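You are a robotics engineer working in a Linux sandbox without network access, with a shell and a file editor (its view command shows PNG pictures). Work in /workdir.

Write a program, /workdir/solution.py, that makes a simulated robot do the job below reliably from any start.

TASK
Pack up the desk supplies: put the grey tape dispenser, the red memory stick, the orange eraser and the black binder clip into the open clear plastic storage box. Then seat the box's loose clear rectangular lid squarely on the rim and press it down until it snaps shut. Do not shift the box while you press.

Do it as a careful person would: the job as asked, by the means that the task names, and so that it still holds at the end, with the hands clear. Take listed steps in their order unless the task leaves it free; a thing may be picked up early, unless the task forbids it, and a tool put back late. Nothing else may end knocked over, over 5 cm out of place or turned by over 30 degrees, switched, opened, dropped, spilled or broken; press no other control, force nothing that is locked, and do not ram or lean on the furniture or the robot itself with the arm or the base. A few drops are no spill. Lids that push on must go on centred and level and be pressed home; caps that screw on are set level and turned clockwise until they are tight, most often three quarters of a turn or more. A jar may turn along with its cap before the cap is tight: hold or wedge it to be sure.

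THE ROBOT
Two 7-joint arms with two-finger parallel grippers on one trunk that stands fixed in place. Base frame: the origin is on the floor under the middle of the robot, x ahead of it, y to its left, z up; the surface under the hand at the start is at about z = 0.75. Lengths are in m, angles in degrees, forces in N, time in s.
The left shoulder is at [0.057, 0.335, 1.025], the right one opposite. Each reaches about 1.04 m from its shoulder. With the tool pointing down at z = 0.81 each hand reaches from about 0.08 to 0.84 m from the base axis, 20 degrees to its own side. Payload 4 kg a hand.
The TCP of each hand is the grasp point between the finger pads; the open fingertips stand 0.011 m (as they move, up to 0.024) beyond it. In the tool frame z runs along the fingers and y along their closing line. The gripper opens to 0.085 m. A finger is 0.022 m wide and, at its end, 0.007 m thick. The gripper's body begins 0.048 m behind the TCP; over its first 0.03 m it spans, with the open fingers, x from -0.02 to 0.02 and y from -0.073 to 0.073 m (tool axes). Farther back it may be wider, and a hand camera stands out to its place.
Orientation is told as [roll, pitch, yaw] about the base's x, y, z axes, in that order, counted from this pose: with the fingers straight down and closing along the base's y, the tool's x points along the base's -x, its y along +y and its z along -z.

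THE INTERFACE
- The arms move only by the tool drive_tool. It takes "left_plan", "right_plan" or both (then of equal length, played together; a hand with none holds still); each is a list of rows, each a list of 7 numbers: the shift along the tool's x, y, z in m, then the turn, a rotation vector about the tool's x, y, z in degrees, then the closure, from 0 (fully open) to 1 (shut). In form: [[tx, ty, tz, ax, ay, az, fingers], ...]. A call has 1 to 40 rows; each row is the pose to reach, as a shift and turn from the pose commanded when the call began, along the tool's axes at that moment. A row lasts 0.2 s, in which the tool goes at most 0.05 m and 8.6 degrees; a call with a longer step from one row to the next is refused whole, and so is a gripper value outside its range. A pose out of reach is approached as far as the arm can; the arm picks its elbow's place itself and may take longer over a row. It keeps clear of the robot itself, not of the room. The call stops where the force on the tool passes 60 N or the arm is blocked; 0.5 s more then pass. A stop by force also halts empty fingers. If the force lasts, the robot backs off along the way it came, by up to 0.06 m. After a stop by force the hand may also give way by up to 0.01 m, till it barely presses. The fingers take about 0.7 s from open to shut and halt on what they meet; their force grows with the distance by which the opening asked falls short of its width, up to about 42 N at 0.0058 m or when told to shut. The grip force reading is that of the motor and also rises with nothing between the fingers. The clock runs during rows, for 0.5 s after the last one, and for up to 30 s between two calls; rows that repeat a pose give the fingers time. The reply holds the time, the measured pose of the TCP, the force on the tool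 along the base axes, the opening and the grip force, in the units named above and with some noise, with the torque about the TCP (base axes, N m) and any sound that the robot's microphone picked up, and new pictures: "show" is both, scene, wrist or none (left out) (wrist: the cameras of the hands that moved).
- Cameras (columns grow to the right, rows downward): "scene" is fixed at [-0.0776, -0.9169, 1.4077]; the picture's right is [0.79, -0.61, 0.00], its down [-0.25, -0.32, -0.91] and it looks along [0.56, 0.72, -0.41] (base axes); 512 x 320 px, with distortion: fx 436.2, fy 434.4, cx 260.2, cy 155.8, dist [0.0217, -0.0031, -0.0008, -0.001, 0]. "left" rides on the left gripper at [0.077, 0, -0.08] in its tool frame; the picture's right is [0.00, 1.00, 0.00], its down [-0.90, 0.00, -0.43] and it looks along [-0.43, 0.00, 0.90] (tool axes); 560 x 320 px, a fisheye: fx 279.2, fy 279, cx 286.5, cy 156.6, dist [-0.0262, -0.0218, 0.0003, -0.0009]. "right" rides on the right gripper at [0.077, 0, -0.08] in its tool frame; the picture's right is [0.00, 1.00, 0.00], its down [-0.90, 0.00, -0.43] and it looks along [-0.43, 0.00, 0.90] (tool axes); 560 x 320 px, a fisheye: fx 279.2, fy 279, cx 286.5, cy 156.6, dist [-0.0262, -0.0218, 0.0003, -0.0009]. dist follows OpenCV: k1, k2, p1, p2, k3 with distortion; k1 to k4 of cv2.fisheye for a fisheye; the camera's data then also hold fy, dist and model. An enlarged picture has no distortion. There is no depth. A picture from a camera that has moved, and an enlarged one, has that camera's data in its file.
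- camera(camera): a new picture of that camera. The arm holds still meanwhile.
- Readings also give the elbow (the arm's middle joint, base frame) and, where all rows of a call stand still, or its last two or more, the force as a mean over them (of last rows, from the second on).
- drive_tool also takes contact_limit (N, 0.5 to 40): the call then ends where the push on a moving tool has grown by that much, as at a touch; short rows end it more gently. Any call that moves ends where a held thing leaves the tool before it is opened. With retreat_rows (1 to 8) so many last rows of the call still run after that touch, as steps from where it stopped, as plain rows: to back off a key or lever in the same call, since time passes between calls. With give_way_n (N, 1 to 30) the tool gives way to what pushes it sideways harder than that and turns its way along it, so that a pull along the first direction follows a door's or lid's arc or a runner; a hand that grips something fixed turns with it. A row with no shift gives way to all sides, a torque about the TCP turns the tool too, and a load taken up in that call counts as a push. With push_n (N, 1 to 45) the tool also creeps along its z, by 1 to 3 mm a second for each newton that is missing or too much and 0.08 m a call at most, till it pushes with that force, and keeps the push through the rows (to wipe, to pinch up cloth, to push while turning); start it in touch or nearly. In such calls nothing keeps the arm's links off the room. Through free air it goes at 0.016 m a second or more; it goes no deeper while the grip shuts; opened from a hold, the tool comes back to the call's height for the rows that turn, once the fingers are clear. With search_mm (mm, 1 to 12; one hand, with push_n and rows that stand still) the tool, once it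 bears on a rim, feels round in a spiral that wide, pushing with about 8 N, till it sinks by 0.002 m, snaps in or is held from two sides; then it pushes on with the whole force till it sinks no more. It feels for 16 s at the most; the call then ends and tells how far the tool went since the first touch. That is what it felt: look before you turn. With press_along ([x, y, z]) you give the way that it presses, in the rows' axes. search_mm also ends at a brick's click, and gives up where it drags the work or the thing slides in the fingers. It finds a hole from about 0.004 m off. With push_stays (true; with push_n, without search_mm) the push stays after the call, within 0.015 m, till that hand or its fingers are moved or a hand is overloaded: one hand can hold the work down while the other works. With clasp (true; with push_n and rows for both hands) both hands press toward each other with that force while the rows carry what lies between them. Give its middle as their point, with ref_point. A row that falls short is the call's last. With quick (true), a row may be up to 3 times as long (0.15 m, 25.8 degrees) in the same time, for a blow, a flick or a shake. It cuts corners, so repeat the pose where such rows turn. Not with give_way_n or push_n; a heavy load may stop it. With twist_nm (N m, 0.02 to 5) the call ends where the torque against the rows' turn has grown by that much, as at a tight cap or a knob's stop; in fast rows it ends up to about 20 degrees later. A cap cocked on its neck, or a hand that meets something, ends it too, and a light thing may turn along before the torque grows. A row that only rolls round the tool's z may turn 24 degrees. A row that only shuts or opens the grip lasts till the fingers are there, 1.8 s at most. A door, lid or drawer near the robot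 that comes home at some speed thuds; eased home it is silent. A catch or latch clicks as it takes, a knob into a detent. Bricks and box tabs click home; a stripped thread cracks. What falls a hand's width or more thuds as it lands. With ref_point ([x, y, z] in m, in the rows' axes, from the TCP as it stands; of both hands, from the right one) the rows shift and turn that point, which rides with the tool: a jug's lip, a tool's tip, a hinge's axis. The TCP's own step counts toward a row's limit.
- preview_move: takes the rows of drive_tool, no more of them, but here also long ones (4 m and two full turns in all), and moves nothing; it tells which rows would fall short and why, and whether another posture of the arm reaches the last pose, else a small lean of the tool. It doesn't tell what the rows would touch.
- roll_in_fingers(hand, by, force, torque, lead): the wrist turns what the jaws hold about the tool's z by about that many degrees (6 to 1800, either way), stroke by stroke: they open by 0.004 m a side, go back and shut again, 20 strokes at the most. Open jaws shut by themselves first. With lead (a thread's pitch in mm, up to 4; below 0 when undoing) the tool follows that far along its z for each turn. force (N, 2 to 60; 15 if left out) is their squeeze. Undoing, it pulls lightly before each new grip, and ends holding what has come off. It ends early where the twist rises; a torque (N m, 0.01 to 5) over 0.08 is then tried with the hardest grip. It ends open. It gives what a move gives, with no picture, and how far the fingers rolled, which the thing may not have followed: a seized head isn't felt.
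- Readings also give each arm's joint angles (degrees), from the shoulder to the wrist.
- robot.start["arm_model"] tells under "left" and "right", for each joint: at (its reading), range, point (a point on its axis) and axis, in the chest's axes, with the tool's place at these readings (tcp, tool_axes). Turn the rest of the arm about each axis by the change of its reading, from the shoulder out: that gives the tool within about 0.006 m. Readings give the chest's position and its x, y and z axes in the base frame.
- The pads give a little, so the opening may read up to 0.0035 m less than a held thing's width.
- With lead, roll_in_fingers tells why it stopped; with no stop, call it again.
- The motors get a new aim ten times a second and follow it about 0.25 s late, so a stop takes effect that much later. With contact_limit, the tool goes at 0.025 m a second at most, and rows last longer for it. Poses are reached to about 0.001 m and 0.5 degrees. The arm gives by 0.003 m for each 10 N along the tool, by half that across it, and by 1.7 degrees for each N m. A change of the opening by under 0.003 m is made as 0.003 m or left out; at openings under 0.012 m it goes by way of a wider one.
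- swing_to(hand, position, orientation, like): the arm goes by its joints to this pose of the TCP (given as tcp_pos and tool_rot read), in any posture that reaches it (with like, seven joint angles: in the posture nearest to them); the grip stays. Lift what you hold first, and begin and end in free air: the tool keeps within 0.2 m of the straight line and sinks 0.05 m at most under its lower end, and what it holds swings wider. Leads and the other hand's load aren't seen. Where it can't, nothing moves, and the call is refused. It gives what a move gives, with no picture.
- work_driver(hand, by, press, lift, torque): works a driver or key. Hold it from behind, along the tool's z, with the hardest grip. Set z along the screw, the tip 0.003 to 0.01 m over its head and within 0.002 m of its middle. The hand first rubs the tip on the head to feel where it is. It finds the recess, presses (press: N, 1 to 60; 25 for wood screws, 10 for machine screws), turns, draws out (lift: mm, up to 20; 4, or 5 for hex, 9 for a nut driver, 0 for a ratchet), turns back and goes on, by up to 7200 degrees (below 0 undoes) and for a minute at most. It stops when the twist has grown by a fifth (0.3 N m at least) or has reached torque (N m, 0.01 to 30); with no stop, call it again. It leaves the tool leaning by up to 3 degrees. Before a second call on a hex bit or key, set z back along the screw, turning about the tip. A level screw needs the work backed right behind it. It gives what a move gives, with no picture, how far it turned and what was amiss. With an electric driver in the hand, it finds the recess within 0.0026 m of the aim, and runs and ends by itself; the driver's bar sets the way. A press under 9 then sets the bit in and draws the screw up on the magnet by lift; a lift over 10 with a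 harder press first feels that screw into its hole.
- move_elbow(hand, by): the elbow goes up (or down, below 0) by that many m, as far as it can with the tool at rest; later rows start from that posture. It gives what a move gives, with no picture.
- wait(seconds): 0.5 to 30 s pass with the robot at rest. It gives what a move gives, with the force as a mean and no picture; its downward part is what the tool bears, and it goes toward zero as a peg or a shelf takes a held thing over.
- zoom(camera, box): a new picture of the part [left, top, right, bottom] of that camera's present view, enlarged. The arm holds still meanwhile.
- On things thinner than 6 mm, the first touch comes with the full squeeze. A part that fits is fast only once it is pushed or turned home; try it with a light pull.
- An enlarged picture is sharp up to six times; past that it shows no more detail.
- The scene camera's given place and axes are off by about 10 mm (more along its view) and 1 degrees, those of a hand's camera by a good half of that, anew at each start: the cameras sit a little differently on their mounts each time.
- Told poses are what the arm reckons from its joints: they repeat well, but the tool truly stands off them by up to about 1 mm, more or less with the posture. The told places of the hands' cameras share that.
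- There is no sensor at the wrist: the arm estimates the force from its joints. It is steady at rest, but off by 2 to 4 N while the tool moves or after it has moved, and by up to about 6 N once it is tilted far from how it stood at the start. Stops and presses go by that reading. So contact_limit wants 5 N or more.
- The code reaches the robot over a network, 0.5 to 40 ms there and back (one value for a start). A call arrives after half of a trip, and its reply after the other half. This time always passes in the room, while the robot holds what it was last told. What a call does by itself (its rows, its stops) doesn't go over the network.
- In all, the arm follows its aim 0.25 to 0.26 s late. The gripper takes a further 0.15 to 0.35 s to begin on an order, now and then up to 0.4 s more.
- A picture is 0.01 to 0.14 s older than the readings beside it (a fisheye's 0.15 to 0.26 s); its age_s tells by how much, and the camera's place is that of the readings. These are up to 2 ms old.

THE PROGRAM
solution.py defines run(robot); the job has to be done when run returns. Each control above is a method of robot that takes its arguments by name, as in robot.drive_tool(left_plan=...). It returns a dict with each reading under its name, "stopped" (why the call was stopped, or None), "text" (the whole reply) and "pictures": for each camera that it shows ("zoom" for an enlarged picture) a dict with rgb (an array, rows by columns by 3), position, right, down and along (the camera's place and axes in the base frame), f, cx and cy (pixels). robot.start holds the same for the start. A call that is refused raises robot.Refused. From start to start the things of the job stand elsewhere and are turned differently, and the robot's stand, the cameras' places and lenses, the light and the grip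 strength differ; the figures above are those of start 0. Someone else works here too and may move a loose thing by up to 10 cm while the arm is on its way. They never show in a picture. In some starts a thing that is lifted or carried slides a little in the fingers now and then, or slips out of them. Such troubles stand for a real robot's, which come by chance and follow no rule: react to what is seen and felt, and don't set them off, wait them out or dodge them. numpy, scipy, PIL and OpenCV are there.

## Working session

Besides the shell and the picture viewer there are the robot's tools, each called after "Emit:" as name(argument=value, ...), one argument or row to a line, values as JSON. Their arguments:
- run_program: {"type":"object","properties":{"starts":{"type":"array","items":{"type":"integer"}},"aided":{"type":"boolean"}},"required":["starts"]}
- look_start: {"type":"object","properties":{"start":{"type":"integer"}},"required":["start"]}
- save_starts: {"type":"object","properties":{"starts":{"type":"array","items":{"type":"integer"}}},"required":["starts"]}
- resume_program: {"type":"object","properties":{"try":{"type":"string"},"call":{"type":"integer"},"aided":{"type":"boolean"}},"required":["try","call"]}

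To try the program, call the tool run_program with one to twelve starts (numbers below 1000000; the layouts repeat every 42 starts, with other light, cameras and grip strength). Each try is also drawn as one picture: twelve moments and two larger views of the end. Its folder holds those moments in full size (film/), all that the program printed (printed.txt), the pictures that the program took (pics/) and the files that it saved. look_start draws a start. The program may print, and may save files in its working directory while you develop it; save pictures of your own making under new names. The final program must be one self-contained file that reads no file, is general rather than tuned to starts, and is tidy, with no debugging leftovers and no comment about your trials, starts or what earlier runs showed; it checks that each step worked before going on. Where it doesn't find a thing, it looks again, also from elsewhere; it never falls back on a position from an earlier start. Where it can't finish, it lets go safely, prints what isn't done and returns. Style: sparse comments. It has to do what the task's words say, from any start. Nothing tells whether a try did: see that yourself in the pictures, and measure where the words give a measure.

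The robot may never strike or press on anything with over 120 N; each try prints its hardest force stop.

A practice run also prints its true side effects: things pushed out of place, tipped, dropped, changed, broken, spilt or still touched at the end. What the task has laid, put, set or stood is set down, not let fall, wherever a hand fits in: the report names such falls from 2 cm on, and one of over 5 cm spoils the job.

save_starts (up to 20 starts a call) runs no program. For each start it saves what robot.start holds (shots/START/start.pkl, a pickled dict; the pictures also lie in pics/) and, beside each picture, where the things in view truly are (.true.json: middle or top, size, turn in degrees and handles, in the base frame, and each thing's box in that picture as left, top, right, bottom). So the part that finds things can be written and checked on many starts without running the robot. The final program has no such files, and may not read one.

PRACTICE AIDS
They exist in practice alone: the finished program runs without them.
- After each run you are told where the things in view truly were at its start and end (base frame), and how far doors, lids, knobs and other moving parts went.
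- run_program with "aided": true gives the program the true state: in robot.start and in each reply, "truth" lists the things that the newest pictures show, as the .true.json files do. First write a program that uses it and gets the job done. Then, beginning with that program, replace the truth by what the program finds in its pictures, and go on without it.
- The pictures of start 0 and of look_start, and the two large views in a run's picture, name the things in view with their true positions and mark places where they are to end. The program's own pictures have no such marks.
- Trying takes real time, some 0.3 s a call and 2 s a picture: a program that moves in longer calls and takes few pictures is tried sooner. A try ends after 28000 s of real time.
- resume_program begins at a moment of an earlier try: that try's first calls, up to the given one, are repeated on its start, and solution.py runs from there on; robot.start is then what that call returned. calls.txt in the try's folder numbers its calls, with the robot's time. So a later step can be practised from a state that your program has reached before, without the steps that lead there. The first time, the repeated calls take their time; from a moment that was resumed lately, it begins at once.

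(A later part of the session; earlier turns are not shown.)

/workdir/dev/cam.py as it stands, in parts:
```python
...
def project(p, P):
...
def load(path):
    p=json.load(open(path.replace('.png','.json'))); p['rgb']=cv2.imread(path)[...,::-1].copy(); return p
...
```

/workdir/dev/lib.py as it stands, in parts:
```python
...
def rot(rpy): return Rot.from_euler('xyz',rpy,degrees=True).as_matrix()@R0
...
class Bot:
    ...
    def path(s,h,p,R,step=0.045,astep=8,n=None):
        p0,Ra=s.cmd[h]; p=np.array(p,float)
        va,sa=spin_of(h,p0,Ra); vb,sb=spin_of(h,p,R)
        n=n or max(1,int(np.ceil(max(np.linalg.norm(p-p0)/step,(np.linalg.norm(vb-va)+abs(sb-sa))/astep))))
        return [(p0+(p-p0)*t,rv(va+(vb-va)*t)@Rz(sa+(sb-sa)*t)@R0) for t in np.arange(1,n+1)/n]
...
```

Emit:
resume_program(
  try="runs/016_start0",
  call=25,
  aided=true,
)

```text
start 0: the program ran to its end; ended at 122 s after 72 calls; force stops 0; side effects: storage box/cap is still touched; picture: runs/018_start0/film.png
truly, at the start (base frame, m): tape dispenser middle [0.507, -0.267, 0.786], turned 55.0 degrees; storage box middle [0.768, -0.091, 0.801], turned -104.0 degrees; memory stick middle [0.518, 0.179, 0.755], turned 144.0 degrees; eraser middle [0.588, -0.011, 0.756], turned 78.0 degrees; binder clip middle [0.578, 0.447, 0.758], turned -168.0 degrees
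truly, at the end (base frame, m): tape dispenser middle [0.507, -0.267, 0.786], turned 55.0 degrees; storage box middle [0.768, -0.091, 0.801], turned -104.0 degrees; memory stick middle [0.518, 0.179, 0.755], turned 144.0 degrees; eraser middle [0.588, -0.011, 0.756], turned 78.0 degrees; binder clip middle [0.578, 0.447, 0.758], turned -168.0 degrees; box lid middle [0.768, -0.091, 0.864], turned -101.0 degrees; torn wrapper middle [0.966, -0.015, 0.757], its own corners [[0.928, -0.04, 0.751], [0.995, -0.04, 0.767], [1.004, 0.01, 0.753], [0.935, 0.013, 0.77]], 89% lying open; stapler arm middle [1.041, 0.058, 0.795], turned to -22.0 degrees (shut -22.0, open 0.0); stapler middle [1.042, 0.06, 0.763], turned -104.0 degrees; file rack middle [0.943, -0.414, 0.891], turned -86.0 degrees; tissue pack middle [1.072, -0.052, 0.783]; clip box lid middle [1.161, 0.107, 0.789], turned to -0.0 degrees (shut 0.0, open 150.0); paper clip box middle [1.162, 0.108, 0.769], turned -62.0 degrees; sheet of paper middle [1.145, -0.155, 0.75], its own corners [[1.035, -0.089, 0.75], [1.045, -0.236, 0.75], [1.255, -0.222, 0.75], [1.245, -0.074, 0.75]], 100% lying open; sticky label middle [0.851, -0.622, 0.751], turned -99.0 degrees
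truly, parts that move: stapler arm turns from -22 (shut) to 0 (open) degrees: -22 at the start, -22 to -22 on the way, -22 at the end; clip box lid turns from 0 (shut) to 150 (open) degrees: -0 at the start, -0 to -0 on the way, -0 at the end
(0, 2, 0) before [0.5 1.9] -104.0 after [0.7 2.9] -105.0 [0.846, 0.862] [1.1, 4.1, 1.5] [-2.4, -4.7, 3.9] [0.768, -0.091, 0.801] -104.0
(0, 3, 0) before [-0.2  3.2] -105.0 after [-0.2  3.2] -104.0 [0.845, 0.863] [0.8, 2.9, 0.6] [-2.1, -5.1, 1.4] [0.768, -0.091, 0.801] -104.0
(0, 4, 0) before [-0.   4.1] -104.0 after [-0.2  3.2] -104.0 [0.844, 0.862] [1.4, 4.0, -0.6] [-1.5, -5.7, 1.4] [0.768, -0.091, 0.801] -104.0
(0, -3, 0) before [ 0.2 -3.2] -104.0 after [ 0.2 -3.2] -104.0 [0.846, 0.863] [1.4, 3.9, 0.9] [-0.2, -6.0, 2.0] [0.768, -0.091, 0.801] -104.0
(0, 6, 0) before [0.5 6.1] -104.0 after [-0.7  5.3] -105.0 [0.844, 0.863] [2.8, 4.6, 0.0] [-1.2, -5.1, 0.5] [0.768, -0.091, 0.801] -104.0
(2, 0, 0) before [3.2 0.2] -105.0 after [2.4 1.5] -104.0 [0.852, 0.862] [1.4, 4.3, 0.6] [0.2, -5.1, 3.9] [0.768, -0.091, 0.801] -104.0
(3, 0, 0) before [3.2 0.2] -104.0 after [3.2 0.2] -104.0 [0.848, 0.862] [0.2, 2.8, -1.4] [-1.5, -6.0, 3.3] [0.768, -0.091, 0.801] -104.0
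(4, 0, 0) before [4.1 0. ] -105.0 after [4.1 0. ] -104.0 [0.847, 0.862] [1.9, 4.5, -0.7] [-1.3, -6.0, 3.5] [0.768, -0.091, 0.801] -104.0
(-3, 0, 0) before [-3.2 -0.2] -104.0 after [-3.2 -0.2] -105.0 [0.85, 0.862] [1.7, 4.8, 2.4] [-0.1, -5.0, 0.1] [0.768, -0.091, 0.801] -104.0
(6, 0, 0) before [ 6.1 -0.5] -105.0 after [ 6.1 -0.5] -105.0 [0.848, 0.862] [-0.3, 4.2, -1.4] [-1.6, -6.5, 3.7] [0.768, -0.091, 0.801] -104.0
(0, 0, 2) before [0. 0.] -103.0 after [0.2 1. ] -103.0 [0.852, 0.862] [1.2, 2.9, 1.8] [-1.6, -4.8, 3.2] [0.768, -0.091, 0.801] -104.0
(0, 0, 3) before [0. 0.] -101.0 after [0. 0.] -101.0 [0.852, 0.862] [1.2, 4.9, 3.7] [-1.0, -5.1, 1.6] [0.768, -0.091, 0.801] -104.0
```

```bash
cd /workdir; cat > dev/o4.py <<'E'
import sys; sys.path.insert(0,'dev')
from cam import *; from lib import *
ims=[]
for s,h in((0,'right'),(3,'left'),(9,'right')):
    d=pickle.load(open(f'shots/{s}/start.pkl','rb')); p=d['pictures'][h]
    T=np.array(d[h+'_tcp_pos']); R=rot(d[h+'_tool_rot'])
    print(R.T@(p['position']-T),R.T@p['right'],R.T@p['down'],R.T@p['along'],p['f'],p['cx'],p['cy'],p['dist'])
    k=3; im=cv2.resize(p['rgb'][170:],None,fx=k,fy=k,interpolation=cv2.INTER_CUBIC); im=(255*(im/255.)**0.6).astype(np.uint8)
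    for sg in(-1,1):
        for a,b in(((11,42.5,11),(11,42.5,-26.5)),((11,42.5,11),(11,49.5,11)),((11,42.5,11),(-11,42.5,11)),((-11,42.5,11),(-11,42.5,-26.5)),((11,42.5,-26.5),(-11,42.5,-26.5)),((11,49.5,11),(11,49.5,-26.5))):
            P=np.linspace(a,b,12)*[1,sg,1]/1000
            uv=(project(p,T+P@R.T)-[0,170]+.5)*k-.5
            for u in uv: cv2.circle(im,tuple(int(round(x)) for x in u),1,(255,0,0),-1)
    ims.append(im)
cv2.imwrite('viz/a.png',np.vstack(ims)[...,::-1])
E
python3 dev/o4.py
```

```text
[ 7.72000570e-02 -3.47395022e-05 -7.95000000e-02] [ 1.54532867e-03  9.99998826e-01 -2.00000000e-04] [-0.90329915  0.00127656 -0.4291    ] [-4.29099172e-01  8.48920249e-04  9.03300000e-01] 279.2 286.5 156.6 [-0.0262 -0.0218  0.0003 -0.0009]
[ 0.07640128 -0.00023331 -0.0797    ] [-3.90670301e-04  1.00000473e+00  0.00000000e+00] [-9.02003929e-01 -4.48584026e-04 -4.31700000e-01] [-4.31701908e-01 -2.06922136e-04  9.02000000e-01] 279.2 286.5 156.6 [-0.0262 -0.0218  0.0003 -0.0009]
[ 0.07709971 -0.00023456 -0.0795    ] [8.45329737e-04 1.00000005e+00 1.00000000e-04] [-9.02700021e-01  7.75509134e-04 -4.30200000e-01] [-4.30200217e-01  2.50841025e-04  9.02700000e-01] 279.2 286.5 156.6 [-0.0262 -0.0218  0.0003 -0.0009]
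```

View /workdir/viz/a.png

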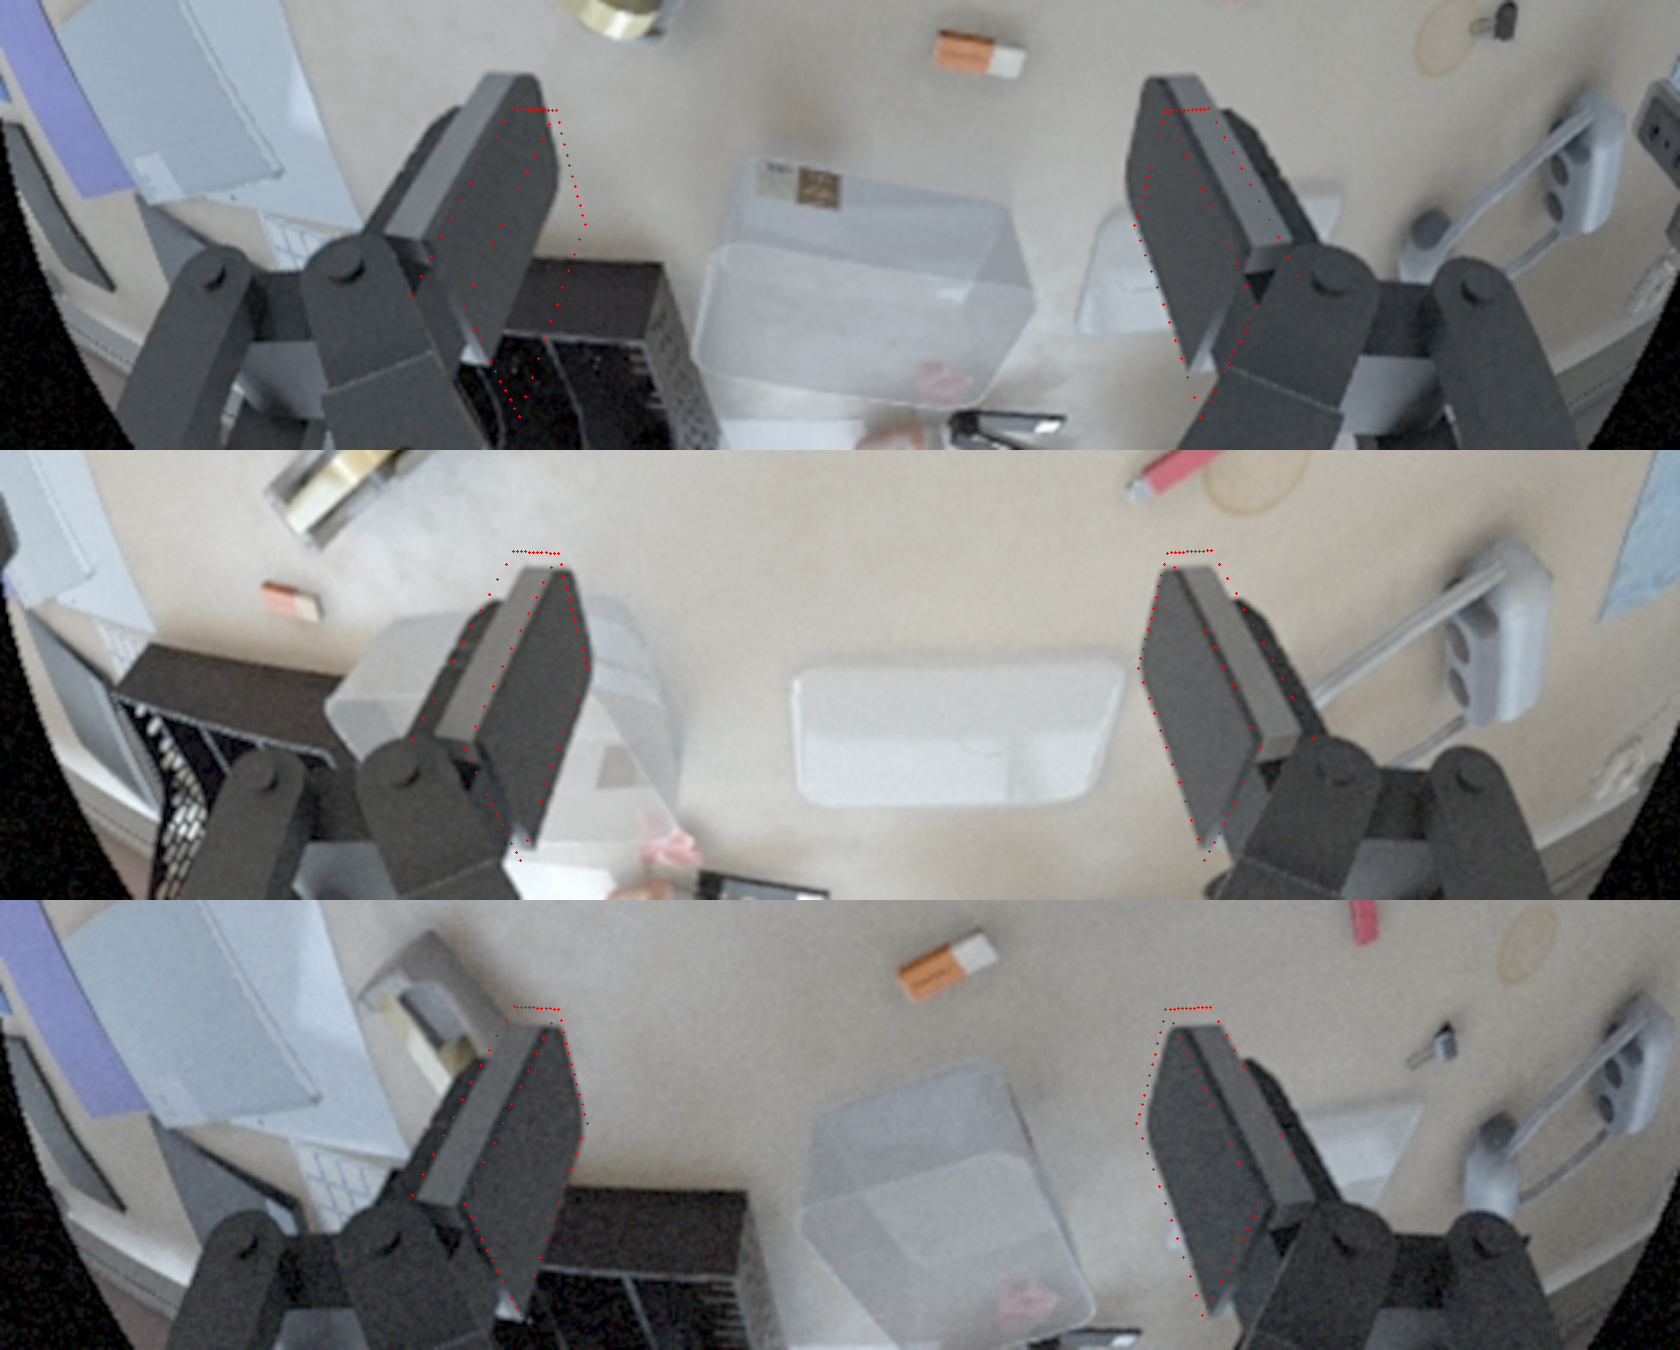

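```bash
cd /workdir; ls; ls dev runs viz | head -120; cat dev/lib.py; cat dev/exp.py; cat dev/cam.py
```

```text
dev
pics
runs
shots
solution.py
start0
viz
dev:
cam.py
exp.py
lib.py
mont.py
o1.py
o2.py
o3.py
o4.py
summ.py
tile.py

runs:
002_start1
004_start0
005_start0
006_start1
007_start1
008_start0
009_start0
010_start0
011_start0
012_start0
013_start0
014_start0
015_start0
016_start0
017_start0
018_start0

viz:
a.png
b.png
m0.png
m10.png
m15.png
m20.png
m25.png
m5.png
import numpy as np, cv2, pickle
from scipy.spatial.transform import Rotation as Rot
R0=np.diag([-1.,1.,-1.]); Z=np.array([0,0,1.])
def rot(rpy): return Rot.from_euler('xyz',rpy,degrees=True).as_matrix()@R0
def rpy(R): return Rot.from_matrix(R@R0).as_euler('xyz',degrees=True)
def rv(v): return Rot.from_rotvec(v,degrees=True).as_matrix()
def Rz(a): return rv([0,0,a])
def dirv(a): return np.array([np.cos(np.radians(a)),np.sin(np.radians(a)),0])
def att(spin,lean=0,toward=0):
    "fingers pointing `lean` off the vertical, towards azimuth `toward`"
    return rv(-lean*dirv(toward+90))@Rz(spin)@R0
def split(R):
    z=R[:,2]; ax=np.cross(-Z,z); n=np.linalg.norm(ax)
    v=ax/max(n,1e-9)*np.degrees(np.arctan2(n,-z[2]))
    S=rv(-v)@R@R0
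    return v,np.degrees(np.arctan2(S[1,0],S[0,0]))
def wrap(a): return (a+180)%360-180
SH={'left':np.array([0.057,0.335,1.025]),'right':np.array([0.057,-0.335,1.025])}
def spin_of(h,p,R):
    v,s=split(R); w=p-0.31*R[:,2]-SH[h]; az=np.degrees(np.arctan2(w[1],w[0]))
    mid=az+(140 if h=='left' else -140)
    return v,mid+wrap(s-mid)
def truth(r,name):
    for t in r.get('truth',[]):
        if t['name']==name: return t
class Bot:
    def __init__(s,robot):
        s.r=robot; s.last=robot.start; s.g={h:float(np.clip(1-robot.start[h+'_width']/0.085,0,1)) for h in SH}
        s.cmd={h:s.pose(h) for h in s.g}
    def pose(s,h): return np.array(s.last[h+'_tcp_pos']),rot(s.last[h+'_tool_rot'])
    def path(s,h,p,R,step=0.045,astep=8,n=None):
        p0,Ra=s.cmd[h]; p=np.array(p,float)
        va,sa=spin_of(h,p0,Ra); vb,sb=spin_of(h,p,R)
        n=n or max(1,int(np.ceil(max(np.linalg.norm(p-p0)/step,(np.linalg.norm(vb-va)+abs(sb-sa))/astep))))
        return [(p0+(p-p0)*t,rv(va+(vb-va)*t)@Rz(sa+(sb-sa)*t)@R0) for t in np.arange(1,n+1)/n]
    def play(s,paths,**k):
        n=len(next(iter(paths.values())))
        for i in range(0,n,20 if n>40 else 40):
            j=min(n,i+(20 if n>40 else 40)); plans={}
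            for h,pa in paths.items():
                p0,Ra=s.cmd[h]
                plans[h+'_plan']=[[*map(float,Ra.T@(p-p0)),*map(float,Rot.from_matrix(Ra.T@R).as_rotvec(degrees=True)),s.g[h]] for p,R in pa[i:j]]
            kk=dict(k)
            if j<n: kk.pop('show',None)
            s.last=r=s.r.drive_tool(**plans,**kk)
            odd=[l for l in r['text'].split('\n') if not l.startswith(('t:','left_','right_','chest','left joints','right joints'))]
            for h,pa in paths.items():
                p,R=pa[j-1]; q,Q=s.pose(h); s.cmd[h]=(p,R)
                if r['stopped'] or 'out of reach' in r['text'] or 'push_n' in k: s.cmd[h]=(q,Q)
                print(h[0],np.round(p,4),np.round(rpy(R),1),'->',np.round((q-p)*1000,1),r[h+'_ft_force'],r[h+'_width'],[round(x) for x in r[h+'_joint angles']])
            if odd: print('   ',' | '.join(odd)[:400])
            if r['stopped']: break
        return s.last
    def go(s,h,p,R=None,g=None,step=0.045,astep=8,hold=0,**k):
        if g is not None: s.g[h]=g
        pa=s.path(h,p,s.cmd[h][1] if R is None else R,step,astep)
        return s.play({h:pa+[pa[-1]]*hold},**k)
    def go2(s,L,Rr,step=0.045,astep=8,**k):
        n=max(len(s.path('left',*L,step,astep)),len(s.path('right',*Rr,step,astep)))
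        return s.play({'left':s.path('left',*L,n=n),'right':s.path('right',*Rr,n=n)},**k)
def tr(r,*names):
    for n in names:
        t=truth(r,n)
        print('   TRUE',n,t and (t['centre'],t['yaw'],t['tilt'],t['foot_top_z']))
def carry(b,c,d,turn=0,step=0.015,astep=2,F=25,**k):
    n=max(2,int(np.ceil(1.5*max(np.linalg.norm(d)/step,abs(turn)/astep))))
    P={}
    T=(1-np.cos(np.pi*np.arange(1,n+1)/n))/2
    for h in SH:
        b.cmd[h]=p,R=b.pose(h)
        P[h]=[(c+np.array(d)*t+Rz(turn*t)@(p-c),Rz(turn*t)@R) for t in T]
    if F: k.update(clasp=True,push_n=F)
    return b.play(P,**k)
def lid(r):
    t=truth(r,'box lid'); return np.array(t['centre']),t['yaw']
def probe(b,h,xy,top=0.875,lean=25,tow=0,f=6):
    t=np.radians(lean); R=att(180+tow,lean,tow)
    off=-dirv(tow)*(0.024*np.sin(t)-0.011*np.cos(t))+Z*(0.024*np.cos(t)+0.011*np.sin(t))
    b.go(h,np.array([*xy,top])+off,R)
    r=b.go(h,np.array([*xy,0.848])+off,R,step=0.002,contact_limit=f)
    z=r[h+'_tcp_pos'][2]-off[2]; print('PROBE',np.round(xy,3),round(z,4),r[h+'_ft_force'])
    return z
def rep(r):
    t=truth(r,'box lid'); m=(np.array(r['left_tcp_pos'])+r['right_tcp_pos'])/2
    print('REL',r['t'],t['centre'],t['yaw'],t['foot_top_z'],np.round(t['centre']-m,4),round(np.linalg.norm(np.array(r['left_tcp_pos'])-r['right_tcp_pos']),4)); return t['centre'][2]>0.85
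def hand_at(c,axis,side,lean,gap,zb,half=0.118):
    t=np.radians(lean); tow=axis-90
    R=att(axis+180,lean,tow)
    p=np.array([c[0],c[1],zb])+side*(half+0.011+gap)*dirv(axis)
    p=p-dirv(tow)*(0.024*np.sin(t)-0.007*np.cos(t)+0.002)+Z*(0.0243*np.cos(t)+0.007*np.sin(t))
    return p,R
def rigid(b,c,d,turn=0,step=0.02,astep=3,**k):
    n=max(2,int(np.ceil(1.5*max(np.linalg.norm(d)/step,abs(turn)/astep))))
    T=(1-np.cos(np.pi*np.arange(1,n+1)/n))/2
    return b.play({h:[(c+np.array(d)*t+Rz(turn*t)@(b.cmd[h][0]-c),Rz(turn*t)@b.cmd[h][1]) for t in T] for h in SH},**k)
def squeeze(b,ax,s,**k):
    return b.go2((b.cmd['left'][0]-s*dirv(ax),b.cmd['left'][1]),(b.cmd['right'][0]+s*dirv(ax),b.cmd['right'][1]),step=0.002,**k)
import numpy as np, cv2, json, pickle
def project(p, P):
    P=np.asarray(P,float); d=P-np.asarray(p['position'])
    x=d@np.asarray(p['right']); y=d@np.asarray(p['down']); z=d@np.asarray(p['along'])
    m=p.get('model'); k=p.get('dist'); fy=p.get('fy',p['f'])
    if m=='fisheye':
        r=np.hypot(x,y)+1e-12; t=np.arctan2(r,z); t2=t*t
        td=t*(1+t2*(k[0]+t2*(k[1]+t2*(k[2]+t2*k[3]))))
        u=x/r*td; v=y/r*td
    else:
        u=x/z; v=y/z
        if k is not None and m=='radial':
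            r2=u*u+v*v; g=1+r2*(k[0]+r2*(k[1]+r2*k[4]))
            u,v=u*g+2*k[2]*u*v+k[3]*(r2+2*u*u), v*g+k[2]*(r2+2*v*v)+2*k[3]*u*v
    return np.stack([p['f']*u+p['cx'],fy*v+p['cy']],-1)
def ortho(p,x0,x1,y0,y1,z,res):
    X,Y=np.meshgrid(np.arange(x1,x0,-res),np.arange(y1,y0,-res),indexing='ij')
    uv=project(p,np.stack([X,Y,np.full_like(X,z)],-1)).astype(np.float32)
    return cv2.remap(p['rgb'],uv[...,0],uv[...,1],cv2.INTER_CUBIC)
def load(path):
    p=json.load(open(path.replace('.png','.json'))); p['rgb']=cv2.imread(path)[...,::-1].copy(); return p
def grid(im,x0,x1,y0,y1,res,step=0.1):
    im=im.copy()
    for x in np.arange(np.ceil(x0/step)*step,x1,step):
        r=int((x1-x)/res); cv2.line(im,(0,r),(im.shape[1],r),(0,255,0),1); cv2.putText(im,f'{x:.2f}',(0,r-2),0,.4,(255,255,0))
    for y in np.arange(np.ceil(y0/step)*step,y1,step):
        c=int((y1-y)/res); cv2.line(im,(c,0),(c,im.shape[0]),(0,255,0),1); cv2.putText(im,f'{y:.2f}',(c,12),0,.4,(255,255,0))
    return im
```

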